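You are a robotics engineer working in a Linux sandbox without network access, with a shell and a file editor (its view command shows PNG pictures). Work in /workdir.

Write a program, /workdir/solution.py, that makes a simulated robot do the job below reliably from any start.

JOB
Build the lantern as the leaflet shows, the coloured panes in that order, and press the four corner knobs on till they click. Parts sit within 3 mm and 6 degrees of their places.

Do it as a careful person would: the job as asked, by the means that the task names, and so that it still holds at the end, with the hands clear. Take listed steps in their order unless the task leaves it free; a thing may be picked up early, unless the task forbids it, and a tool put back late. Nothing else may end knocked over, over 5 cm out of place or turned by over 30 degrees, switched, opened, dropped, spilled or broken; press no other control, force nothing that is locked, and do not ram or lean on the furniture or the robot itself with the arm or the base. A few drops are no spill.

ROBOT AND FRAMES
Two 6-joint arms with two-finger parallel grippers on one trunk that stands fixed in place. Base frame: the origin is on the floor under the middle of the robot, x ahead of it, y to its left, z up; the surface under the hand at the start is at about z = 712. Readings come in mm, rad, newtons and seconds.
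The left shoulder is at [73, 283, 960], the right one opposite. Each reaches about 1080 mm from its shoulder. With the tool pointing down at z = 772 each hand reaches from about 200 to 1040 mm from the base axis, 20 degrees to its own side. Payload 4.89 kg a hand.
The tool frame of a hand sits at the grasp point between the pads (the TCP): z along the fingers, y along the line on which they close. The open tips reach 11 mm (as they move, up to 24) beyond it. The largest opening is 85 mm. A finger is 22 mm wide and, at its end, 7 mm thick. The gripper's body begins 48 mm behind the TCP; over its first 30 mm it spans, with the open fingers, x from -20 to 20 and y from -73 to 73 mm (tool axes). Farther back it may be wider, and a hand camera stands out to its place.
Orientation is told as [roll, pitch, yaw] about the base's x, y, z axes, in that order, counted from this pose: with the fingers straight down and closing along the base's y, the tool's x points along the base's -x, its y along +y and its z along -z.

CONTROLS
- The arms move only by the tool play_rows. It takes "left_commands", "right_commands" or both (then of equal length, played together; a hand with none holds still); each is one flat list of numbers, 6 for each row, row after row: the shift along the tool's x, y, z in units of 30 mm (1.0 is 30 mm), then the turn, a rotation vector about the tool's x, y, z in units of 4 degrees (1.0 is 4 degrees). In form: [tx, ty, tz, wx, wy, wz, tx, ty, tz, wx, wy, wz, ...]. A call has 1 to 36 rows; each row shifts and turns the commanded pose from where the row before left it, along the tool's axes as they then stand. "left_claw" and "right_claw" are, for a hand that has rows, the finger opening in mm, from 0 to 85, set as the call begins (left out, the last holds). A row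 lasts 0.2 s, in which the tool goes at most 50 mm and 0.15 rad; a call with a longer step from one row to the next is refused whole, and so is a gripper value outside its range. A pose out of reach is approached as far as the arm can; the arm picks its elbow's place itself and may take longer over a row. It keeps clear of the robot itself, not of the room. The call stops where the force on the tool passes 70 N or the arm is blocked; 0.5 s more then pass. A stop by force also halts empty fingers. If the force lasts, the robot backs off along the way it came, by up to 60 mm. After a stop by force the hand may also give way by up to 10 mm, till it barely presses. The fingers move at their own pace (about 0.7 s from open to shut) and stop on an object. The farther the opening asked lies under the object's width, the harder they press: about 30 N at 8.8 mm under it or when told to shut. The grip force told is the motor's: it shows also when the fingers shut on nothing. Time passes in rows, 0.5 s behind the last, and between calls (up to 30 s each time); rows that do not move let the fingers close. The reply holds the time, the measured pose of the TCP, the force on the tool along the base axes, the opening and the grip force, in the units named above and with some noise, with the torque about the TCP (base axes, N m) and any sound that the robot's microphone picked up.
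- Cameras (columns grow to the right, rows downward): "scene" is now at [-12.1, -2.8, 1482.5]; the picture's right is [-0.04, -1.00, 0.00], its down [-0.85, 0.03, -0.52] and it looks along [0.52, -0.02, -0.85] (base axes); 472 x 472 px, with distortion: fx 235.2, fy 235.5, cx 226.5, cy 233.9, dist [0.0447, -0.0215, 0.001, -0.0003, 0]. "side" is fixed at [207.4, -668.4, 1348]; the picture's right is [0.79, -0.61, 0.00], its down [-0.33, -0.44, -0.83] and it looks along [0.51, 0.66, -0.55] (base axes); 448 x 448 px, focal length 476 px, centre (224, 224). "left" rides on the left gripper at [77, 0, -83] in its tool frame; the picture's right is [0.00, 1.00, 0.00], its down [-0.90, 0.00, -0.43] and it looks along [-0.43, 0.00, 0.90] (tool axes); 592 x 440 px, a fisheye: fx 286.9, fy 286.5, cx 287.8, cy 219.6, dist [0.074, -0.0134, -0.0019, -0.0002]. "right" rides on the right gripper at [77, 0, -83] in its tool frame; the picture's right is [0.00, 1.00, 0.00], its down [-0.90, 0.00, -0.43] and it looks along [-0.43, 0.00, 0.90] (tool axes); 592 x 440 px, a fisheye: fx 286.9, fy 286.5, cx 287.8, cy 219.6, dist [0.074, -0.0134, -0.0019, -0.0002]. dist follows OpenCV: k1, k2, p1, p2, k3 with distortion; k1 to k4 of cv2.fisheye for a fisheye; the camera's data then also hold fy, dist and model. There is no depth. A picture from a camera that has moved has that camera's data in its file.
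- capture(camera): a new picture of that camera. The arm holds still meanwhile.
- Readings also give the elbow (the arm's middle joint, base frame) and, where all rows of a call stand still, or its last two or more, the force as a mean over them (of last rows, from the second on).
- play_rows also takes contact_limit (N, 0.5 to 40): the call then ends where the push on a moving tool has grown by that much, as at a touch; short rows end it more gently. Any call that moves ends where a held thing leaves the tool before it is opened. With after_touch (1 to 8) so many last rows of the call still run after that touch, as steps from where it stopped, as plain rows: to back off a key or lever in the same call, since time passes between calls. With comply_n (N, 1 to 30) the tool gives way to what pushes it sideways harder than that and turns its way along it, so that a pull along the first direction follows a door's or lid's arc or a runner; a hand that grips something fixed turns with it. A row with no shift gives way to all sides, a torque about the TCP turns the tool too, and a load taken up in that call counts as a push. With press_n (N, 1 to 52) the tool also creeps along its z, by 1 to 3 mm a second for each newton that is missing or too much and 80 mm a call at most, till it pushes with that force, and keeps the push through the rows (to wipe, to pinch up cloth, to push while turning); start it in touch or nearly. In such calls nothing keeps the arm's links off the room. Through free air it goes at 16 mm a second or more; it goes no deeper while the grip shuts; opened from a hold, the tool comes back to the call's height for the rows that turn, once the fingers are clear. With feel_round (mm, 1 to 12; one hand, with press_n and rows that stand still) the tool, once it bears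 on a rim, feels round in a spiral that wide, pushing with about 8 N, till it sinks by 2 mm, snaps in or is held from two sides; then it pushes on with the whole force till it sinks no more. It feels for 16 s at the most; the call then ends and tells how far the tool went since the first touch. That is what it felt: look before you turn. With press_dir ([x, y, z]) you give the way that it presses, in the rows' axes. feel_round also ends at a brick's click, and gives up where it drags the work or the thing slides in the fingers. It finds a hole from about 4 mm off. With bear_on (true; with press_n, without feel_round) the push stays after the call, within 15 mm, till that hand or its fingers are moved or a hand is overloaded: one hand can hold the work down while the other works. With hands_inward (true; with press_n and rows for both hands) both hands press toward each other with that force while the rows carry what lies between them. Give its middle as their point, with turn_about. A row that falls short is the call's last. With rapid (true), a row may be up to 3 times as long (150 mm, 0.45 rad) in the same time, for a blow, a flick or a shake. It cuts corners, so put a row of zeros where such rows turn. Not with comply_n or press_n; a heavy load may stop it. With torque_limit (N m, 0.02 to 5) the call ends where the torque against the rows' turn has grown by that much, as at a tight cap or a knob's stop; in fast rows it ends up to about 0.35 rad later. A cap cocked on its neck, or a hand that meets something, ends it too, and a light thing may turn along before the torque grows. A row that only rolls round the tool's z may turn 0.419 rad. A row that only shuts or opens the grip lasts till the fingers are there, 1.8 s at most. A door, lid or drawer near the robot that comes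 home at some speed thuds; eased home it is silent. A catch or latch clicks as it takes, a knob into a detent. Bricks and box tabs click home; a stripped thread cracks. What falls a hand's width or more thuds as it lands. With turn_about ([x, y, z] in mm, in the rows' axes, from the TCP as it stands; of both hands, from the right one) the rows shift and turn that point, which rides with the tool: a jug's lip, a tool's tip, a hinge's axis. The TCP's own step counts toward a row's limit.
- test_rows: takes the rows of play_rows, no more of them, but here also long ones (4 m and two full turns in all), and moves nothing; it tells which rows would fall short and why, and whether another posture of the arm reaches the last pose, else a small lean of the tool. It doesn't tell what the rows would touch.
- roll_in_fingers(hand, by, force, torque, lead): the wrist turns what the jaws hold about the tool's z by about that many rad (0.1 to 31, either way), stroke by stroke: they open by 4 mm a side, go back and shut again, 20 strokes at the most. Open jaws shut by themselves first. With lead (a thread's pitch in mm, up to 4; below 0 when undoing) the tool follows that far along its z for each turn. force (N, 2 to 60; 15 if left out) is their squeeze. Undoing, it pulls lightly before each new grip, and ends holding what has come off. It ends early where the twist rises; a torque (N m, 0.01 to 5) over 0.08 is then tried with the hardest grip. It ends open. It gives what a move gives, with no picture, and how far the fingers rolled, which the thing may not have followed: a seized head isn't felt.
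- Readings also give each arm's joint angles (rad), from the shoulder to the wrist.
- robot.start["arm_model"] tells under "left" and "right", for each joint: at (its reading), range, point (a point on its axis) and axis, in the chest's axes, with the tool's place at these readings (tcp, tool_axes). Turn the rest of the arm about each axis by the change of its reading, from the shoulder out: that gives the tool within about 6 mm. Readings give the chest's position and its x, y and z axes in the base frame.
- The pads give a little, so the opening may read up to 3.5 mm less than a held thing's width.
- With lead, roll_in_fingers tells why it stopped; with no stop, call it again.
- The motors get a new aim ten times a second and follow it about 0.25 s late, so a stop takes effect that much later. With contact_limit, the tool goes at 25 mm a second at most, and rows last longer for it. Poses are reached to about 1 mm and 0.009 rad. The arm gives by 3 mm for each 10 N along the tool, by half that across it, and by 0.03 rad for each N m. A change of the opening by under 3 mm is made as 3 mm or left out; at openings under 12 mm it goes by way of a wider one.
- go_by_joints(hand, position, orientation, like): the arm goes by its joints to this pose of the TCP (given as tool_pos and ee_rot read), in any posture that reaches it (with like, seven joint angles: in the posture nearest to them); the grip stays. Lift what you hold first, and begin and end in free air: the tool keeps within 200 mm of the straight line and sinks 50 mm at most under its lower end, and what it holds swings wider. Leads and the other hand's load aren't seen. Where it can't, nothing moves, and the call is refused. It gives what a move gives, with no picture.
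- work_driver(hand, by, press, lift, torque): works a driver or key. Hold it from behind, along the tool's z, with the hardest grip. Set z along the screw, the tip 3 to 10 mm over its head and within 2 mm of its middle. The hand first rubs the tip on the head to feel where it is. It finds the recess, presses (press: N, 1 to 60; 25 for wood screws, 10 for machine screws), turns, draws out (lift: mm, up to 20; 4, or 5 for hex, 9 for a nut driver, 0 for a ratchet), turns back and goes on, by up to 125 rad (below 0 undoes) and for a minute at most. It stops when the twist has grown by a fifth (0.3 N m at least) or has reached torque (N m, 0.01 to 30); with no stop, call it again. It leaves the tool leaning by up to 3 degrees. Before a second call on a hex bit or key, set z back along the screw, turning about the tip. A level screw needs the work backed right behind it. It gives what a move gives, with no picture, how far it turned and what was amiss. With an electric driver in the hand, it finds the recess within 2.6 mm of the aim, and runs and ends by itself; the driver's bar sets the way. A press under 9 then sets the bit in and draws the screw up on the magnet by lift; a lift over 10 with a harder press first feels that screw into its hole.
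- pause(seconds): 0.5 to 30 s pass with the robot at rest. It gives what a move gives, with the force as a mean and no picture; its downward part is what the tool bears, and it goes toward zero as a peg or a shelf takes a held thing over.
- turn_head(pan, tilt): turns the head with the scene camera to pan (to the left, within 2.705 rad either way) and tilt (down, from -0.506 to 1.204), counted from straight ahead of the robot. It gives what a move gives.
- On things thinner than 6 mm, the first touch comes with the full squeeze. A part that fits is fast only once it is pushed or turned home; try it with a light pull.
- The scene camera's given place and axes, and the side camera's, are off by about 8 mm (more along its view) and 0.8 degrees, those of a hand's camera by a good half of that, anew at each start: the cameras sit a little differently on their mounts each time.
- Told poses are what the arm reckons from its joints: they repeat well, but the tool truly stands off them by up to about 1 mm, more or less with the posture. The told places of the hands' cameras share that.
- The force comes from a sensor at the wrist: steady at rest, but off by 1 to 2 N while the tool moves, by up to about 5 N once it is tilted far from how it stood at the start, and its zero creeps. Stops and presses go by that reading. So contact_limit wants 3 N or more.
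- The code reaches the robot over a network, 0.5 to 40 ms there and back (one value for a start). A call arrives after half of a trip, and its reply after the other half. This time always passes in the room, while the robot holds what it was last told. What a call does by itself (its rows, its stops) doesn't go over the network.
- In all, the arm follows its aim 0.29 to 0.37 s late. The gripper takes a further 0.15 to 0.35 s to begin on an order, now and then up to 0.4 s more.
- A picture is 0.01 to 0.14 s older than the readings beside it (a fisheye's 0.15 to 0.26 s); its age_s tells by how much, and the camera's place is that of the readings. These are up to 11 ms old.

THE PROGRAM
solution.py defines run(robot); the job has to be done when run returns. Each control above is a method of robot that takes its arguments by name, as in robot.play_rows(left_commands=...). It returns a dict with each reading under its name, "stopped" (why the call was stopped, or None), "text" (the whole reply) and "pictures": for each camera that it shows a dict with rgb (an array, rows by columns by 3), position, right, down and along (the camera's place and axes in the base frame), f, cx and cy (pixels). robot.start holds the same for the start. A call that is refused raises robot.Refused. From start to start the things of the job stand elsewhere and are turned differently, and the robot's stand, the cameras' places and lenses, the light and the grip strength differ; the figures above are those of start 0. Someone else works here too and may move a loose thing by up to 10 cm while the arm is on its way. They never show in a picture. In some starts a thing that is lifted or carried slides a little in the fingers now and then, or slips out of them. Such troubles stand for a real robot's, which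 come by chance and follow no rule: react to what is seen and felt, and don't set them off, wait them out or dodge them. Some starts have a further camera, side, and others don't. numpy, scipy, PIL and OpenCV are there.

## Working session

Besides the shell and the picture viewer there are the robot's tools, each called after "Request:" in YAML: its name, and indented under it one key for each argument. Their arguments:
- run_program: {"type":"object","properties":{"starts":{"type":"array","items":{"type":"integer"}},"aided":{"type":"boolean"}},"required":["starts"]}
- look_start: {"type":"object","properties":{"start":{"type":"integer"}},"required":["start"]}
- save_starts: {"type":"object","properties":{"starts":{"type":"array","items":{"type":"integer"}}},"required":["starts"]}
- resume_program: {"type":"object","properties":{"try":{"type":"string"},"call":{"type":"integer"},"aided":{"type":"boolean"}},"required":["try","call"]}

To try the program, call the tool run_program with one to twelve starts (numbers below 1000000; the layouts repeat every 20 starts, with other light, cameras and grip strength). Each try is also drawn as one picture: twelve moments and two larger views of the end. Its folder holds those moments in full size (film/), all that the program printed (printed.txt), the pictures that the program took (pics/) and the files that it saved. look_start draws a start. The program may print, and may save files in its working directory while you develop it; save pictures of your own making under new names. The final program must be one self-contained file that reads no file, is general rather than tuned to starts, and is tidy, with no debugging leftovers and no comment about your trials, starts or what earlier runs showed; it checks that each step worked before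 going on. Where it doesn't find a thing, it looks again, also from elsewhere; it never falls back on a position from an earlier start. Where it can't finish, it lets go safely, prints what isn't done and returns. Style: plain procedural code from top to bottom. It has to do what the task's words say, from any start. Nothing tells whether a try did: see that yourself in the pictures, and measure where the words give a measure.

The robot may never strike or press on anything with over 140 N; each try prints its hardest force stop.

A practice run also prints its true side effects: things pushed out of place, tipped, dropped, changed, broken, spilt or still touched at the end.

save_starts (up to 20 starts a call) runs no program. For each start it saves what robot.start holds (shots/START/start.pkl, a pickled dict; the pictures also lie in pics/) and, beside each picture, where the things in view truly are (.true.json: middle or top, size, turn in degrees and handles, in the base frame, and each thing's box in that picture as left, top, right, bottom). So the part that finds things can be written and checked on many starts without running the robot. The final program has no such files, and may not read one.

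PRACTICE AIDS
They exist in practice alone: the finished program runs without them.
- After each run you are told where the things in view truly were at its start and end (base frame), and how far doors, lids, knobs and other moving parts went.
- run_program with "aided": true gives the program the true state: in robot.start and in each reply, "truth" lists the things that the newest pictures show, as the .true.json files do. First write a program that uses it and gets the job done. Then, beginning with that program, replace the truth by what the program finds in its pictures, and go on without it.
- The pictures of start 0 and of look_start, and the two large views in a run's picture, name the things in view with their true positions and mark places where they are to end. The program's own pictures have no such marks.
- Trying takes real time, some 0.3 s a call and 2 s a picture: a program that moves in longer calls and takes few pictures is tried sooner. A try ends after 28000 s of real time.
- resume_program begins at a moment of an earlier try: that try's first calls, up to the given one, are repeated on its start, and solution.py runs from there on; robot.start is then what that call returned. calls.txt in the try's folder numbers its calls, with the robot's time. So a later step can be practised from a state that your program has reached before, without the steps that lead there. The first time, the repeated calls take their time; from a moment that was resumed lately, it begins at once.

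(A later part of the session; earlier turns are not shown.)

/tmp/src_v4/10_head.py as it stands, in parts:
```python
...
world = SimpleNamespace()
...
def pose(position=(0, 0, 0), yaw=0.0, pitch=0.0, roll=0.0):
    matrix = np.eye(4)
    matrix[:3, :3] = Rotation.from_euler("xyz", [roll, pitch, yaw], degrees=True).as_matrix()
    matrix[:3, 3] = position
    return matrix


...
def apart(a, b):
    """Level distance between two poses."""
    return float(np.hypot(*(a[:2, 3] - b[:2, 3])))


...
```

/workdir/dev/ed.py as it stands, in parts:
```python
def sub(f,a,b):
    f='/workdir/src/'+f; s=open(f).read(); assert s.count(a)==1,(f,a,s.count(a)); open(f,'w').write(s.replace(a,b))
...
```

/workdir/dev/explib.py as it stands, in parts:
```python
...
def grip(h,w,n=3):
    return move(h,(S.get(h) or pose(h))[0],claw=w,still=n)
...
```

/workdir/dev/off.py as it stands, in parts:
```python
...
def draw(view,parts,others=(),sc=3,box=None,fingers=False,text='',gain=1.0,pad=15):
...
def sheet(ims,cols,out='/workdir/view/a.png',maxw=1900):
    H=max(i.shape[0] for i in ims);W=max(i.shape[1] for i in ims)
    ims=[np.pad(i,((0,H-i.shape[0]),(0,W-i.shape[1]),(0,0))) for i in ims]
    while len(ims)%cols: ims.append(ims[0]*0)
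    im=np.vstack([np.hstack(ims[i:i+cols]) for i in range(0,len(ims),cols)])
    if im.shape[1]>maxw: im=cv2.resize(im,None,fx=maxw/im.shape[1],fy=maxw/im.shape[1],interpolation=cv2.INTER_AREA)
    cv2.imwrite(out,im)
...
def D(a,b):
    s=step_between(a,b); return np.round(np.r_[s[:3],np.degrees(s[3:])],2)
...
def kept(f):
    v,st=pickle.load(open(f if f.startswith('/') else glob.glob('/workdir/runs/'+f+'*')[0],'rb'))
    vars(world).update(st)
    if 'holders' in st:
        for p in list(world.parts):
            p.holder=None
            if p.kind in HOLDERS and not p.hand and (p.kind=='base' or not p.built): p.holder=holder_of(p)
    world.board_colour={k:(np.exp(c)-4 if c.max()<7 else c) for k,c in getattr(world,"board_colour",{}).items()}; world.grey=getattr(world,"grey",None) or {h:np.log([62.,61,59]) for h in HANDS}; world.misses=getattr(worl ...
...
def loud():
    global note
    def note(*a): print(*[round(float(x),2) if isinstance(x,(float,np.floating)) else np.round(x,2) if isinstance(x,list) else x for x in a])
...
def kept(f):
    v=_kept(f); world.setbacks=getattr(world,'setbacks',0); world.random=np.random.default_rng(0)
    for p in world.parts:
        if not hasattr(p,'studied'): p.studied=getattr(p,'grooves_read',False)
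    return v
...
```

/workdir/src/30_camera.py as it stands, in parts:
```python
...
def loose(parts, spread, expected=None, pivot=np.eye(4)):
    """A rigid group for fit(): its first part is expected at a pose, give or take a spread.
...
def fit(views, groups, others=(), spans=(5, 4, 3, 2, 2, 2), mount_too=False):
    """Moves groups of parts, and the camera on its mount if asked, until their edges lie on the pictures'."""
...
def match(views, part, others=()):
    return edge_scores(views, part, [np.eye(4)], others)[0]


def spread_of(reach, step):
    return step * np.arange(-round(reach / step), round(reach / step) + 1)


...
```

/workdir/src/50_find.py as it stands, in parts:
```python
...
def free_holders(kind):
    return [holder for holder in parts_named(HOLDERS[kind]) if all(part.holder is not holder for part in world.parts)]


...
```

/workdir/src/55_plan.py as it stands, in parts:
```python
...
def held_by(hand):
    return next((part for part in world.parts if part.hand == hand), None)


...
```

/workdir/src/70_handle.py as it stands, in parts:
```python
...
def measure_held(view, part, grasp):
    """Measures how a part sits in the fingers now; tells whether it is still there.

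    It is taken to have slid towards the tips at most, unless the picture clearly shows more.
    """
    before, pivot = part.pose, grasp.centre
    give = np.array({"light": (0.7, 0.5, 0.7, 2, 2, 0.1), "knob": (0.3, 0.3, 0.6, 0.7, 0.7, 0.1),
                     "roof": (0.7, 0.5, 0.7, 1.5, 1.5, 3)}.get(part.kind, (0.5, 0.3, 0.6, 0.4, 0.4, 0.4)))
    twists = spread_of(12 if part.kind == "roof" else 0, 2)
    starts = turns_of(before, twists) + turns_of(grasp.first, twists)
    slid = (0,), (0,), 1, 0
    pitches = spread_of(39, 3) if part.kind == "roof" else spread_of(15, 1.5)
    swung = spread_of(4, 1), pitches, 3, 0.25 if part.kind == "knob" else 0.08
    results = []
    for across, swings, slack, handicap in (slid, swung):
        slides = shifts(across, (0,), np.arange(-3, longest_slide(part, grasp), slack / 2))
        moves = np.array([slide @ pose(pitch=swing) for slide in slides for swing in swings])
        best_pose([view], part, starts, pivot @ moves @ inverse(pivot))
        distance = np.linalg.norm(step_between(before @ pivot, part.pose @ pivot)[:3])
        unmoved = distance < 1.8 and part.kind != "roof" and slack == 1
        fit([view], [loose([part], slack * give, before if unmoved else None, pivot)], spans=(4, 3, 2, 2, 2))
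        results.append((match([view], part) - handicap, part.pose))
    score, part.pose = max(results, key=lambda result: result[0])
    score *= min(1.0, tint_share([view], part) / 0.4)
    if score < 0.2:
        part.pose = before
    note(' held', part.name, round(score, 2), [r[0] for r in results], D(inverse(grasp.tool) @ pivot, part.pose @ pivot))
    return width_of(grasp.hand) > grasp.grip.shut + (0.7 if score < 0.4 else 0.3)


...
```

```bash
cd /workdir && cat /tmp/v1.py; cat dev/resume3.sh; cat /tmp/seqP.py; cat dev/off.py; cat dev/ed.py
```

```text
exec(open('/workdir/dev/off.py').read())
ims=[]
for k in ('068_start210/k328_green_pane_a','068_start210/k438_green_pane_a','066_start210/k330_green_pane_a'):
    v=kept(k); p=held_by(v.hand); r=min(free_holders('pane'),key=lambda r:apart(r.pose,v.tool))
    ims.append(draw(v,[p,r],world.parts,sc=2.5,pad=8)); a=p.pose; s0=match([v],p)
    for _ in range(3): fit([v],[loose([p],(3,3,3,4,4,4),None,pose((0,0,45)))],spans=(4,3,2,2,2))
    print(k,round(s0,2),round(match([v],p),2),P(v.tool@a),P(v.tool@p.pose),P(r.pose))
sheet(ims,3)
#!/bin/bash
# usage: resume3.sh run_dir state_pickle call 'python to run first' [seq]; goes on with the build from a saved state
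cd /workdir
python3 - "$@" <<'P' > /tmp/r.py
import pickle,sys
run,f,call,first=sys.argv[1:5]; seq=sys.argv[5] if len(sys.argv)>5 else '/tmp/seq0.py'
st=pickle.load(open(f'runs/{run}/{f}','rb')); st=st[1] if isinstance(st,tuple) else st
print(open('dev/hook.py').read()); print(open('dev/inject.py').read()); print(open(seq).read())
print("RESUME =",repr(pickle.dumps(st))); print("RESUME_CALL =",call)
print(f'''
begin=lambda robot:None
def survey():
    {first}
def resumed(): _run(world.robot)
''')
P
dev/build.sh /tmp/r.py
SALT=0; MAXD=0; TMAX=4.0; PD=dict(post=0,light=0,pane=0,frame=0,knob=0,roof=0)
LATE=0; STOP='green'
def prepare():
    for h in HANDS: world.aim[h]=tool_of(h)
_mark=mark
def mark(name):
    _mark(name)
    if name==STOP: raise Unfinished('test done')
clear_hands=lambda:None
_inspect=inspect
def inspect(*a,**k):
    if CALLS[0]>RESUME_CALL+260: raise Unfinished('test too long')
    _inspect(*a,**k)
import glob,pickle,json,os,sys,time
for _f in sorted(glob.glob('/workdir/src/[0-9]*.py')): exec(compile(open(_f).read(),_f,'exec'))
def note(*a): pass
def keep(*a): pass
np.set_printoptions(precision=2,suppress=True,linewidth=170)
STARTS=[0,3,5,6,10,11,13,18,19]
def truth(s):
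    th={}
    for f in glob.glob(f'/workdir/shots/{s%20}/pics/*.true.json'):
        for t in json.load(open(f))['things']: th[(t['name'],tuple(t['centre']))]=t
    return list(th.values())
def true_of(s,name): return [t for t in truth(s) if name in t['name']]
def true_B(s):
    f=true_of(s,'frame')[0]['centre']; return np.array([f[0]+115,f[1]+170,734.])
def view_from(d):
    world.reply=dict(world.reply); world.reply[d['hand']+'_width']=d['width']
    return make_view(d['hand'],d['pic'])
def load(s):
    st=pickle.load(open(f'/workdir/shots/{s}/start.pkl','rb'))
    begin(SimpleNamespace(start=st))
    V={'L':make_view('left',st['pictures']['left']),'R':make_view('right',st['pictures']['right'])}
    for k,d in pickle.load(open(glob.glob(f'/workdir/runs/01[01]_start{s}/views.pkl')[0],'rb')).items(): V[k]=view_from(d)
    return V
def draw(view,parts,others=(),sc=3,box=None,fingers=False,text='',gain=1.0,pad=15):
    px=[project(view,carry(place_in(view,p),outline(view,p,others)[0])) for p in parts]
    allp=np.vstack(px) if px else np.zeros((0,2))
    if box is None: box=[*(allp.min(0)-pad),*(allp.max(0)+pad)] if len(allp) else [0,0,592,440]
    x0,y0,x1,y1=[int(v) for v in np.clip(box,0,[592,440,592,440])]
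    im=cv2.resize(np.clip(view.image[y0:y1,x0:x1,::-1]*gain,0,255).astype(np.uint8),None,fx=sc,fy=sc,interpolation=cv2.INTER_CUBIC)
    f=lambda p:tuple(np.round((p-(x0,y0)+.5)*sc-.5).astype(int).tolist())
    for q,c in zip(px,itertools.cycle([(0,255,0),(255,255,0),(255,0,255)])):
        for p in q: cv2.circle(im,f(p),0 if sc<4 else 1,c,-1)
    if fingers:
        for s_ in view.fingers:
            h=cv2.convexHull(project(view,carry(view.tool,s_.corners)).astype(np.float32))[:,0]
            cv2.polylines(im,[np.array([f(p) for p in h])],True,(0,0,255),1)
    im=np.ascontiguousarray(im[::-1,::-1]); cv2.putText(im,text,(3,14),0,.5,(0,255,255),1)
    return im
def sheet(ims,cols,out='/workdir/view/a.png',maxw=1900):
    H=max(i.shape[0] for i in ims);W=max(i.shape[1] for i in ims)
    ims=[np.pad(i,((0,H-i.shape[0]),(0,W-i.shape[1]),(0,0))) for i in ims]
    while len(ims)%cols: ims.append(ims[0]*0)
    im=np.vstack([np.hstack(ims[i:i+cols]) for i in range(0,len(ims),cols)])
    if im.shape[1]>maxw: im=cv2.resize(im,None,fx=maxw/im.shape[1],fy=maxw/im.shape[1],interpolation=cv2.INTER_AREA)
    cv2.imwrite(out,im)
def P(T):
    r,p,y=Rotation.from_matrix(T[:3,:3]).as_euler('xyz',degrees=True); return np.round(np.r_[T[:3,3],r,p,y],2)
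def D(a,b):
    s=step_between(a,b); return np.round(np.r_[s[:3],np.degrees(s[3:])],2)
def load_cal(s):
    V=load(s); m=pickle.load(open('/workdir/dev/mounts.pkl','rb'))
    for h in HANDS: world.mount[h]=m[s,h]
    return V
def old(f,hand,width=85.2):
    p=pickle.load(open('/workdir/runs/'+f+'.pkl','rb'))
    return view_from(dict(hand=hand,pic=p,width=width))
def hand_of(f):
    p=pickle.load(open('/workdir/runs/'+f+'.pkl','rb')); return 'left' if abs(p['cx']-287.8)<.05 and abs(p['f']-286.9)<.05 and abs(p['cy']-219.6)<.05 else '?'
def kept(f):
    v,st=pickle.load(open(f if f.startswith('/') else glob.glob('/workdir/runs/'+f+'*')[0],'rb'))
    vars(world).update(st)
    if 'holders' in st:
        for p in list(world.parts):
            p.holder=None
            if p.kind in HOLDERS and not p.hand and (p.kind=='base' or not p.built): p.holder=holder_of(p)
    world.board_colour={k:(np.exp(c)-4 if c.max()<7 else c) for k,c in getattr(world,"board_colour",{}).items()}; world.grey=getattr(world,"grey",None) or {h:np.log([62.,61,59]) for h in HANDS}; world.misses=getattr(world,"misses",[]); develop(v); v.tints={}; return v
def refinger(v,w): v.fingers=[solid(s) for s in gripper_solids(w)]
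def grasp_of(part):
    best=min(grasps_of(part.kind),key=lambda g:np.linalg.norm(step_between(inverse(g[2]),part.pose)*[.1,.1,.1,57,57,57])+.01*g[0])
    return SimpleNamespace(centre=best[1],tool=best[2],hand=part.hand)
def loud():
    global note
    def note(*a): print(*[round(float(x),2) if isinstance(x,(float,np.floating)) else np.round(x,2) if isinstance(x,list) else x for x in a])
def pic(run,name):
    d=f'/workdir/runs/{run}/pics/{name}'; p=json.load(open(d+'.json')); p['rgb']=cv2.imread(d+'.png')[:,:,::-1].copy()
    return view_from(dict(hand=name.split('_')[1],pic=p,width=85.2))
def begin_run(run):
    """world for a run, from the start pickle of its layout"""
    s=int(run.split('start')[1]); st=pickle.load(open(f'/workdir/shots/{s%20}/start.pkl','rb')); begin(SimpleNamespace(start=st))
    names=sorted(os.path.basename(f)[:-4] for f in glob.glob(f'/workdir/runs/{run}/pics/*.png') if 'left' in f or 'right' in f)
    return [pic(run,n) for n in names[:6]]
_kept=kept
def kept(f):
    v=_kept(f); world.setbacks=getattr(world,'setbacks',0); world.random=np.random.default_rng(0)
    for p in world.parts:
        if not hasattr(p,'studied'): p.studied=getattr(p,'grooves_read',False)
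    return v
_kept2=kept
def kept(f):
    v=_kept2(f)
    if not parts_named('leaflet'): world.parts.insert(0,new_part('leaflet',upright(the('base').pose)))
    return v
def sub(f,a,b):
    f='/workdir/src/'+f; s=open(f).read(); assert s.count(a)==1,(f,a,s.count(a)); open(f,'w').write(s.replace(a,b))
def cut(f,start,end,b):
    """replace from start up to (not including) end"""
    f='/workdir/src/'+f; s=open(f).read(); assert s.count(start)==1,(f,start,s.count(start))
    i=s.index(start); j=s.index(end,i+1) if end else len(s); open(f,'w').write(s[:i]+b+s[j:])
```

```bash
cd /workdir && cat src/55_plan.py && ls runs/068_start210 runs/066_start210 | grep -v pics | head -80
```

```text
# ---------------------------------------------------------------- choosing hand, grasp and way

# centres: points to put between the pads; depths: how far the tips may reach below them; aside: how far from the pads'
# middle they may lie; the part's width, and the jaws' opening round it and on it; turns about the part's z, pitches
# about the closing line and swings about the vertical that it may be taken at.
Grip = namedtuple("Grip", "centres depths aside width opening shut turns pitches swings", defaults=[(0,)])
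HALVES, QUARTERS, ALL_ROUND = (0, 180), range(0, 360, 90), range(0, 360, 15)
SLANTS, LEANS = range(-50, 51, 5), (0, 12, -12, 24, -24, 36, -36)
PANE_RIM = [point for point in block((0, -30, 30), (0,), (78, 12, 45)) if point != (0, 0, 45)]
GRIPS = {
    "post": [Grip([(0, 0, 76)], (20,), 0, 18.0, 38, 0, QUARTERS, (0, 10, -10, 20, -20)),
             Grip(block((0, 7, -7, 10, -10), (0,), (82,)), (16,), 0, 18.0, 30, 0, QUARTERS, LEANS)],
    "pane": [Grip([(0, 0, 72)], (18,), 0, 3.0, 24, 0, HALVES, (0, 10, -10))],
    "frame": [Grip([(0, 44, 4.5)], (10, 3.5), 0, 32.0, 54, 0, QUARTERS, (0,)),
              Grip(block((13, -13), (44,), (4.5,)), (7, 3.5), 0, 32.0, 48, 0, QUARTERS, LEANS)],
    "light": [Grip([(0, 0, 12)], (6,), 6, 38.0, 54, 36, ALL_ROUND, (0, 12, -12, 24, -24))],
    "knob": [Grip([(0, 0, 10.5)], (8.5, 6), 6, 19.0, 32, 0, ALL_ROUND, (0, 12, -12, 24, -24, 34, -34)),
             Grip(block((0, 6.5, -6.5), (0,), (10.5,)), (8.5, 5), 0, 19.0, 27, 0, ALL_ROUND, (0, 8, -8, 16, -16))],
    "roof": [Grip([(0, 0, 43)], (18.5,), 0, 20.0, 44, 0, ALL_ROUND, (0,))],
}
FALLEN_GRIPS = {
    "post": [Grip(block((0,), (0,), (76, 60, 44, 28, 12)), (8, 6.5), 6, 18.0, 30, 0, QUARTERS, SLANTS)],
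    "pane": [Grip(PANE_RIM, (18, 8), 0, 3.0, 20, 0, HALVES, SLANTS),
             Grip(block((0,), (0,), (68, 22, 56, 34)), (8, 4, 0), 8, 85.0, 85, 76, (90, 270), SLANTS)],
    "light": [Grip([(0, 0, 10)], (12, 6), 3, 38.0, 50, 36, HALVES, SLANTS)],
    "knob": [Grip([(0, 0, 10.5)], (8, 6.5), 6, 19.0, 30, 0, HALVES, SLANTS),
             Grip([(0, 0, 10)], (8, 6.5), 6, 20.0, 29, 0, HALVES, (0, 20, -20), (90, 25, -25, 50, -50, 70, -70)),
             Grip([(0, 0, 10)], (8, 5), 6, 20.0, 27, 0, HALVES, LEANS, range(-90, 90, 15))],
    "roof": [Grip([(0, 0, 42)], (8, 6.5), 6, 20.0, 40, 0, range(0, 360, 45), SLANTS),
             Grip(block((0, 16, -16), (0,), (1,)), (14, 6), 0, 66.0, 78, 0, QUARTERS, SLANTS)],
}
WRIST_BULK = np.array(circle(55, -30, count=10) + circle(25, -58, count=5))
MAP_CORNER, MAP_CELLS = np.array([200.0, -850.0]), (500, 850)
TRAVEL_FLOOR = TABLE_Z + 75     # nothing travels level lower than this


@lru_cache(maxsize=None)
def hand_points(*widths):
    """Points all over the hand at some openings, in the tool frame."""
    housing = [turned_solid([(41, -88), (41, -230)]), block((20, 99), (-17, 17), (-78, -122)),
               block((-58, -20), (-19, 19), (-78, -122)), block((-20, 20), (-40, 40), (-47, -60))]
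    pieces = housing + [piece for width in widths for piece in gripper_solids(width)]
    return np.array([point for piece in pieces for point in surface_points(piece)])


def height_maps(without=None):
    """The heights of all that stands on the table, widened by a small and by a comfortable margin."""
    things = [carry(world.board, square(1, 0) * np.r_[BOARD, 0])]
    things += [carry(part.pose, piece.corners) for part in world.parts for piece in SHAPES[part.kind].solids
               if part is not without and not part.hand and part.kind != "leaflet"]
    heights = np.full(MAP_CELLS, TABLE_Z, np.float32)
    for corners in sorted(things, key=lambda corners: corners[:, 2].max()):
        hull = cv2.convexHull(np.round((corners[:, :2] - MAP_CORNER)[:, ::-1] / CELL * 16).astype(np.int32))
        cv2.fillConvexPoly(heights, hull, float(corners[:, 2].max()), shift=4)
    cells = np.dstack([*np.indices(MAP_CELLS) * CELL + MAP_CORNER[:, None, None], np.zeros(MAP_CELLS)])
    behind, aside, _ = carry(inverse(the("leaflet").pose), cells).transpose(2, 0, 1)
    leaflet = np.where(np.abs(aside) < 213, np.minimum(TABLE_Z + 1.75 * (behind - 104), 990), 0)
    wall = np.where(behind > 270, 1400, 0)
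    heights = np.maximum.reduce([heights, leaflet, wall]).astype(np.float32)
    return [cv2.dilate(heights, cv2.getStructuringElement(cv2.MORPH_ELLIPSE, (size, size))) for size in (3, 9)]


def under(heights, points):
    cells = np.clip(np.round((points[:, :2] - MAP_CORNER) / CELL).astype(int), 0, np.array(MAP_CELLS) - 1)
    return heights[cells[:, 0], cells[:, 1]]


def headroom(heights, points):
    return float(np.min(points[:, 2] - under(heights, points)))


def clearance(hand, tool, points, heights):
    """How far a hand and its wrist are above all that is under them."""
    joints, room = wrist_joints(hand, tool), headroom(heights, carry(tool, points))
    return room if joints is None else min(room, headroom(heights, (joints[:, None] + WRIST_BULK).reshape(-1, 3)) - 10)


def raised(tool, distance):
    """A pose drawn back upwards, square to the line on which the fingers close."""
    return shifted(tool, *distance * unit((0, 0, 1) - tool[2, 1] * tool[:3, 1]))


def effort(hand, tool, points, maps, rise, most=np.inf):
    """How awkward a pose is for a hand that comes from above; infinite if it cannot be taken or exceeds a bound."""
    tilt = np.degrees(np.arccos(max(-1, min(1, -tool[2, 2]))))
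    cost = 0.2 * tilt + 0.01 * max(0, tilt - 35) ** 2 + 10 * abs(tool[2, 1])
    if cost > most or tilt > 66 or abs(yaw_of(tool)) > 150:
        return np.inf
    reach = stretch(hand, tool)
    cost += 0.15 * max(0, reach - 750) + 0.015 * abs(yaw_of(tool) - bearing(hand, tool[:3, 3]))
    if cost > most or reach > MAX_STRETCH or stretch(hand, shifted(tool, z=rise)) > MAX_STRETCH + 8:
        return np.inf
    if keeps_falling_short(hand, tool):
        return np.inf
    approach = (0, 30, 65) if abs(tool[2, 1]) > 0.15 else (0,)
    if any(clearance(hand, raised(tool, up), points, maps[0]) < 0.3 for up in approach):
        return np.inf
    return cost + 4 * (clearance(hand, tool, points, maps[1]) < 0.3)


def grips_of(part):
    return (FALLEN_GRIPS if has_fallen(part) else GRIPS)[part.kind]


def comes_down_freely(part, grip, tool):
    """Whether the open fingers pass by a leaning frame's bars on their way down to a grasp."""
    if part.kind != "frame":
        return True
    points = carry(part.pose @ tool, hand_points(grip.opening))
    return not hidden(points, raised(part.pose @ tool, 1e4)[:3, 3], SHAPES[part.kind].solids, part.pose, 1.5).any()


def grasps_of(part, grip):
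    """Each way to take a part with a grip: its drawback, and the poses of pad centre and tool in the part's frame."""
    for turn, (rank, point), swing, pitch, depth in itertools.product(
            grip.turns, enumerate(grip.centres), grip.swings, grip.pitches, grip.depths):
        up = (part.pose @ pose(yaw=turn))[2]
        tipped = np.degrees(np.arctan2(up[0], up[2])) if has_fallen(part) else 0
        centre = pose(yaw=turn) @ pose(point, pitch=tipped) @ pose(yaw=swing, pitch=pitch) @ TOOL_DOWN
        aside = np.clip(pitch / 5, -grip.aside, grip.aside)
        beyond = min(depth, (depth - (11 - abs(aside)) * np.sin(np.radians(abs(pitch)))) / np.cos(np.radians(pitch)))
        tool = centre @ pose((aside, 0, beyond - fingertip(grip.width)))
        x, _, z = carry(inverse(tool), part_points(part.kind)).T
        clear_of_palm = np.all(z > np.where(np.abs(x) < 26, -44, -70))
        level_enough = abs(up[1]) < (0.85 if grip.width < grip.opening else 0.3)
        if clear_of_palm and level_enough and comes_down_freely(part, grip, tool):
            yield grip.depths[0] - depth + rank, centre, tool


def resting(part):
    """A part's pose between the fingers, which right it where it only leans a little."""
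    return upright(part.pose) if tilt_of(part.pose) < 4.5 else part.pose


def is_screened(part, hand, tool):
    """Whether the lantern hides a part from a hand's camera just above a grasp."""
    camera, middle = carry(raised(tool, 12), world.mount[hand][:3, 3]), centre_of(part)[None, :3, 3]
    return any(hidden(middle, camera, SHAPES[other.kind].solids, other.pose, 4).any()
               for other in built_parts() if other.kind in ("pane", "frame"))


def pickups(part):
    """The ways in which a hand can take a part where it lies: the easiest first, but ever more mixed after setbacks."""
    maps, place, ways, whims = height_maps(part), resting(part), [], np.random.default_rng(world.setbacks)
    for rank, grip in enumerate(grips_of(part)):
        points = hand_points(grip.width, grip.opening)
        for (drawback, centre, tool), hand in itertools.product(grasps_of(part, grip), HANDS):
            whim = whims.uniform(0, 2 * world.setbacks)
            cost = 12 * rank + drawback + effort(hand, place @ tool, points, maps, 130) + whim
            if cost < np.inf:
                cost += 15 * is_screened(part, hand, place @ tool)
                ways.append(SimpleNamespace(cost=cost, hand=hand, grip=grip, centre=centre, tool=tool))
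    return sorted(ways, key=lambda way: way.cost)


def plan(part, goals, ways=None):
    """The easiest hand, grasp and goal for bringing a part to one of some goals, or None."""
    maps, best, least = height_maps(part), None, np.inf
    rise = 50 if has_fallen(part) or part.kind in ("knob", "roof") else 135
    for way in pickups(part) if ways is None else ways:
        points = hand_points(way.grip.width, way.grip.opening)
        for index, goal in enumerate(goals if way.cost < least else ()):
            total = way.cost + effort(way.hand, goal @ way.tool, points, maps, rise, least - way.cost)
            if total < least:
                best, least = SimpleNamespace(**vars(way), goal=index), total
    return best


def held_by(hand):
    return next((part for part in world.parts if part.hand == hand), None)


def travel(hand, goal, claw=None):
    """Goes straight up as far as need be, across above everything in the way, and straight down to a pose."""
    start, load = world.aim[hand], held_by(hand)
    points = hand_points(round(width_of(hand)), round(width_of(hand) if claw is None else claw))
    if load:
        points = np.vstack([points, carry(load.pose, part_points(load.kind))])
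    heights = np.maximum(height_maps()[1] + 12, TRAVEL_FLOOR)
    across = path(start, at_height(goal, start[2, 3]), 8)
    level = start[2, 3] - min(clearance(hand, tool, points, heights) for tool in across)
    if level > start[2, 3] + 1 and not go(hand, at_height(start, level), 25):
        return False
    if level < goal[2, 3] + 1:
        return go(hand, goal, claw=claw, rest=1)
    return go(hand, at_height(goal, level), claw=claw) and go(hand, goal, 25, rest=1)


def park(hand):
    """Takes a hand out to its side; tells whether it is there."""
    place = pose((450, 500 if hand == "left" else -500, 1000)) @ TOOL_DOWN
    return any(apart(world.aim[hand], place) < 10 or travel(hand, place) for _ in range(2))


def call_up(hand):
    """Makes room for a hand."""
    if not park("right" if hand == "left" else "left"):
        raise Unfinished("one arm cannot get out of the other's way")


def viewpoint(hand, target, yaw, height, lean=0.0, towards=0.0, ahead=20.0):
    """A tool pose at a height from which the camera sees a target, `ahead` degrees off the fingers' line."""
    tool = pose(yaw=towards, pitch=-lean) @ pose(yaw=yaw - towards) @ TOOL_DOWN
    camera = carry(tool, world.mount[hand][:3, 3])
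    ray = tool[:3, :3] @ (-np.sin(np.radians(ahead)), 0, np.cos(np.radians(ahead)))
    tool[:3, 3] = target - camera + ray * (height + camera[2] - target[2]) / ray[2]
    return tool


def look_at(hand, target, yaw, height, lean=0.0, towards=None, ahead=20.0, claw=85):
    """A picture of a target, from higher up and with another lean if room and reach need that; None if it cannot."""
    towards = bearing(hand, target) if towards is None else towards
    heights = height_maps()[1]
    for lift, more in itertools.product((0, 30, 60), (0, 8, 16, 24, 32, -8, -16, -24)):
        tool = viewpoint(hand, target, yaw, height + lift, lean + more, towards, ahead)
        in_reach = stretch(hand, tool) < MAX_STRETCH and abs(yaw) < 150
        if in_reach and clearance(hand, tool, hand_points(claw), heights) > 10:
            call_up(hand)
            return look(hand) if travel(hand, tool, claw) else None
    return None


runs/066_start210:
calls.txt
film
film.png
k266_green_pane_i0.pkl
k266_green_pane_i1.pkl
k266_green_pane_i2.pkl
k279_green_pane_i0.pkl
k279_green_pane_i1.pkl
k279_green_pane_i2.pkl
k285_green_pane_i0.pkl
k285_green_pane_i1.pkl
k285_green_pane_i2.pkl
k288_green_pane_h.pkl
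k291_green_pane_g.pkl
k304_green_pane_a.pkl
k306_green_pane_a.pkl
k328_green_pane_a.pkl
k330_green_pane_a.pkl
k396_green_pane_i0.pkl
k396_green_pane_i1.pkl
k396_green_pane_i2.pkl
k398_green_pane_h.pkl
k401_green_pane_g.pkl
k408_green_pane_a.pkl
k410_green_pane_a.pkl
k430_green_pane_a.pkl
k432_green_pane_a.pkl
k462_green_pane_c.pkl
log.txt
printed.txt
solution.py
state_green.pkl
state_survey.pkl

runs/068_start210:
calls.txt
film
film.png
k266_green_pane_i0.pkl
k266_green_pane_i1.pkl
k266_green_pane_i2.pkl
k283_green_pane_i0.pkl
k283_green_pane_i1.pkl
k283_green_pane_i2.pkl
k286_green_pane_h.pkl
k289_green_pane_g.pkl
k302_green_pane_a.pkl
k304_green_pane_a.pkl
k326_green_pane_a.pkl
k328_green_pane_a.pkl
k394_green_pane_i0.pkl
k394_green_pane_i1.pkl
k394_green_pane_i2.pkl
k397_green_pane_h.pkl
k400_green_pane_g.pkl
k413_green_pane_a.pkl
k415_green_pane_a.pkl
k436_green_pane_a.pkl
k438_green_pane_a.pkl
k503_green_pane_i0.pkl
k503_green_pane_i1.pkl
k503_green_pane_i2.pkl
k512_green_pane_o0.pkl
k512_green_pane_o1.pkl
k512_green_pane_o2.pkl
k512_green_pane_o3.pkl
k519_green_pane_i0.pkl
k519_green_pane_i1.pkl
k519_green_pane_i2.pkl
k523_green_pane_h.pkl
k525_green_pane_h.pkl
k528_green_pane_g.pkl
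log.txt
printed.txt
solution.py
state_survey.pkl
```

```bash
cd /workdir && python3 - <<'P'
exec(open('dev/ed.py').read())
sub('70_handle.py','''    before, pivot = part.pose, grasp.centre
    give = np.array({"light": (0.7, 0.5, 0.7, 2, 2, 0.1), "knob": (0.3, 0.3, 0.6, 0.7, 0.7, 0.1),
                     "roof": (0.7, 0.5, 0.7, 1.5, 1.5, 3)}.get(part.kind, (0.5, 0.3, 0.6, 0.4, 0.4, 0.4)))
    twists = spread_of(12 if part.kind == "roof" else 0, 2)
''','''    before, pivot, hold = part.pose, grasp.centre, "edges" if grasp.grip.width == 85 else part.kind
    give = np.array({"light": (0.7, 0.5, 0.7, 2, 2, 0.1), "knob": (0.3, 0.3, 0.6, 0.7, 0.7, 0.1),
                     "roof": (0.7, 0.5, 0.7, 1.5, 1.5, 3),
                     "edges": (2, 1, 2, 3, 3, 3)}.get(hold, (0.5, 0.3, 0.6, 0.4, 0.4, 0.4)))
    twists = spread_of(12, 2) if hold in ("roof", "edges") else (0,)
''')
sub('70_handle.py','''unmoved = distance < 1.8 and part.kind != "roof" and slack == 1''','''unmoved = distance < 1.8 and len(twists) == 1 and slack == 1''')
P
cat > /tmp/v2.py <<'P'
exec(open('/workdir/dev/off.py').read())
loud()
ims=[]
for k in ('068_start210/k302','068_start210/k304','068_start210/k326','068_start210/k328','068_start210/k413','068_start210/k415','068_start210/k436','068_start210/k438','066_start210/k304','066_start210/k306','066_start210/k330','066_start210/k410','066_start210/k432'):
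    v=kept(k); p=held_by(v.hand); r=min(free_holders('pane'),key=lambda r:apart(r.pose,v.tool))
    a=p.pose; s0=match([v],p); t=time.time()
    print(k,p.grasp.grip.width)
    measure_held(v,p,p.grasp); b=p.pose; s1=match([v],p); t=time.time()-t
    ims.append(draw(v,[p,r],world.parts,sc=1.6,pad=8,text=k[-4:]))
    for _ in range(3): fit([v],[loose([p],(3,3,3,4,4,4),None,pose((0,0,45)))],spans=(4,3,2,2,2))
    print('   ',round(t,1),round(s0,2),round(s1,2),round(match([v],p),2),'old',D(r.pose,v.tool@a),'new',D(r.pose,v.tool@b),'free',D(r.pose,v.tool@p.pose))
sheet(ims,5)
P
python3 /tmp/v2.py
```

```text
068_start210/k302 85.0
 held green pane 0.76 [0.76 0.59] [-0.29  0.    3.91  2.37 -1.9   5.43]Traceback (most recent call last):
  File "/tmp/v2.py", line 8, in <module>
    measure_held(v,p,p.grasp); b=p.pose; s1=match([v],p); t=time.time()-t
    ~~~~~~~~~~~~^^^^^^^^^^^^^
  File "/workdir/src/70_handle.py", line 55, in measure_held
    return width_of(grasp.hand) > grasp.grip.shut + (0.7 if score < 0.4 else 0.3)
           ~~~~~~~~^^^^^^^^^^^^
  File "/workdir/src/40_motion.py", line 10, in width_of
    return world.reply[hand + "_width"]
           ^^^^^^^^^^^
AttributeError: 'types.SimpleNamespace' object has no attribute 'reply'
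```

```bash
cd /workdir && sed -i 's/^loud()$/loud(); width_of=lambda h:84/' /tmp/v2.py && python3 /tmp/v2.py
```

```text
068_start210/k302 85.0
 held green pane 0.76 [0.76 0.59] [-0.29  0.    3.91  2.37 -1.9   5.43]
    0.5 0.68 0.76 0.91 old [-0.01 -4.03 48.83 -3.21 -1.2   0.04] new [ 0.14 -3.66 48.91 -1.8  -1.99 -5.49] free [ 0.79 -4.35 48.72  0.22 -3.06 -1.7 ]
068_start210/k304 85.0
 held green pane 0.87 [0.87 0.79] [-1.23  0.17  5.16 -1.22 -0.25  3.23]
    0.5 0.86 0.87 0.87 old [-0.31 -0.88 31.21  3.09 -1.62 -0.75] new [-0.11 -0.85 31.29  3.09 -1.61 -1.61] free [-0.07 -0.86 31.29  3.08 -1.56 -1.91]
068_start210/k326 85.0
 held green pane 0.91 [0.91 0.83] [-1.3   0.1   5.14 -1.36 -0.04  3.04]
    0.5 0.91 0.91 0.91 old [ 1.03 -3.61 48.6  -0.13 -2.87 -0.36] new [ 1.12 -3.52 48.62  0.05 -2.79 -0.93] free [ 1.16 -3.5  48.63  0.09 -2.75 -1.16]
068_start210/k328 85.0
 held green pane 0.87 [0.87 0.79] [-1.26  0.18  5.11 -1.08 -0.03  3.32]
    0.5 0.87 0.87 0.86 old [-0.36  0.31 30.81 -0.04 -0.08  0.03] new [-0.21  0.4  30.84  0.12  0.05 -0.87] free [-0.15  0.44 30.85  0.15  0.1  -1.22]
068_start210/k413 85.0
 held green pane 0.69 [0.69 0.61] [-3.48  0.45  9.75  3.69 -7.18  5.66]
    0.6 0.56 0.69 0.68 old [ -0.73   2.88 137.53   0.17 178.99 -13.51] new [ -0.72  -0.09 137.13   9.91 177.85 -10.88] free [ -0.6   -0.62 137.4   11.12 177.76  -9.67]
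068_start210/k415 85.0
 held green pane 0.72 [0.72 0.56] [-3.3   0.69  9.38  3.37 -6.9   5.82]
    0.6 0.55 0.72 0.72 old [  0.35   1.29 121.99  -0.53 179.78   0.16] new [  0.24  -1.44 121.43   9.2  178.69   3.11] free [  0.26  -2.53 121.6   10.08 178.57   4.98]
068_start210/k436 85.0
 held green pane 0.69 [0.69 0.56] [-3.59  0.38  9.91  3.74 -7.17  5.48]
    0.6 0.57 0.69 0.68 old [ -0.36   2.1  136.74   0.33 178.86 -13.43] new [ -0.24  -0.95 136.43   9.9  177.88 -10.86] free [ -0.31  -1.76 136.97  10.77 177.67  -8.63]
068_start210/k438 85.0
 held green pane 0.69 [0.69 0.56] [-3.51  0.62  9.77  4.1  -7.52  6.04]
    0.5 0.55 0.69 0.68 old [   0.56    0.53  121.37    0.09 -179.93   -0.15] new [  0.76  -1.87 120.74  10.68 179.22   2.06] free [  0.99  -2.06 120.79  12.13 179.24   2.41]
066_start210/k304 85.0
 held green pane 0.77 [0.82 0.79] [-2.67  0.41 -0.32  0.52  8.28  2.01]
    1.2 0.8 0.82 0.8 old [ 0.97  6.42 53.65  8.64 -0.9  -1.38] new [ 1.2   6.25 53.6   8.52 -0.98 -1.6 ] free [ 1.04  7.04 54.06  9.71 -0.86 -1.88]
066_start210/k306 85.0
 held green pane 0.89 [0.89 0.8 ] [-2.8   0.13  0.8  -1.16  7.48  1.23]
    1.1 0.83 0.89 0.88 old [ 0.14 -0.26 30.91 -0.01 -0.15  0.26] new [ 0.37 -1.2  30.65 -0.77 -0.57  1.58] free [ 0.47 -0.98 30.73 -0.61 -0.69  1.86]
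066_start210/k330 85.0
 held green pane 0.89 [0.89 0.8 ] [-2.88  0.21  0.89 -0.93  7.6   1.31]
    1.1 0.87 0.89 0.88 old [-0.11 -0.59 31.1  -0.02 -0.06  0.21] new [-0.05 -1.09 30.94 -0.54 -0.24  0.9 ] free [-0.06 -0.95 31.03 -0.58 -0.38  1.36]
066_start210/k410 3.0
 held green pane 0.61 [0.61 0.57] [ 0.37 -0.28 -0.24 -0.08  0.09  0.22]
    0.2 0.61 0.61 0.63 old [171.93  27.06 120.42   0.24  -0.47   0.75] new [171.9   27.05 120.41   0.23  -0.46   0.75] free [171.61  27.05 118.74   0.17  -0.73   0.76]
066_start210/k432 3.0
 held green pane 0.69 [0.69 0.65] [ 0.44 -0.28 -0.18 -0.07  0.16  0.27]
    0.2 0.69 0.69 0.71 old [169.9   28.03 119.87   0.07  -0.49   0.62] new [169.91  28.04 119.88   0.08  -0.51   0.6 ] free [169.62  28.04 118.24   0.03  -0.8    0.62]
```

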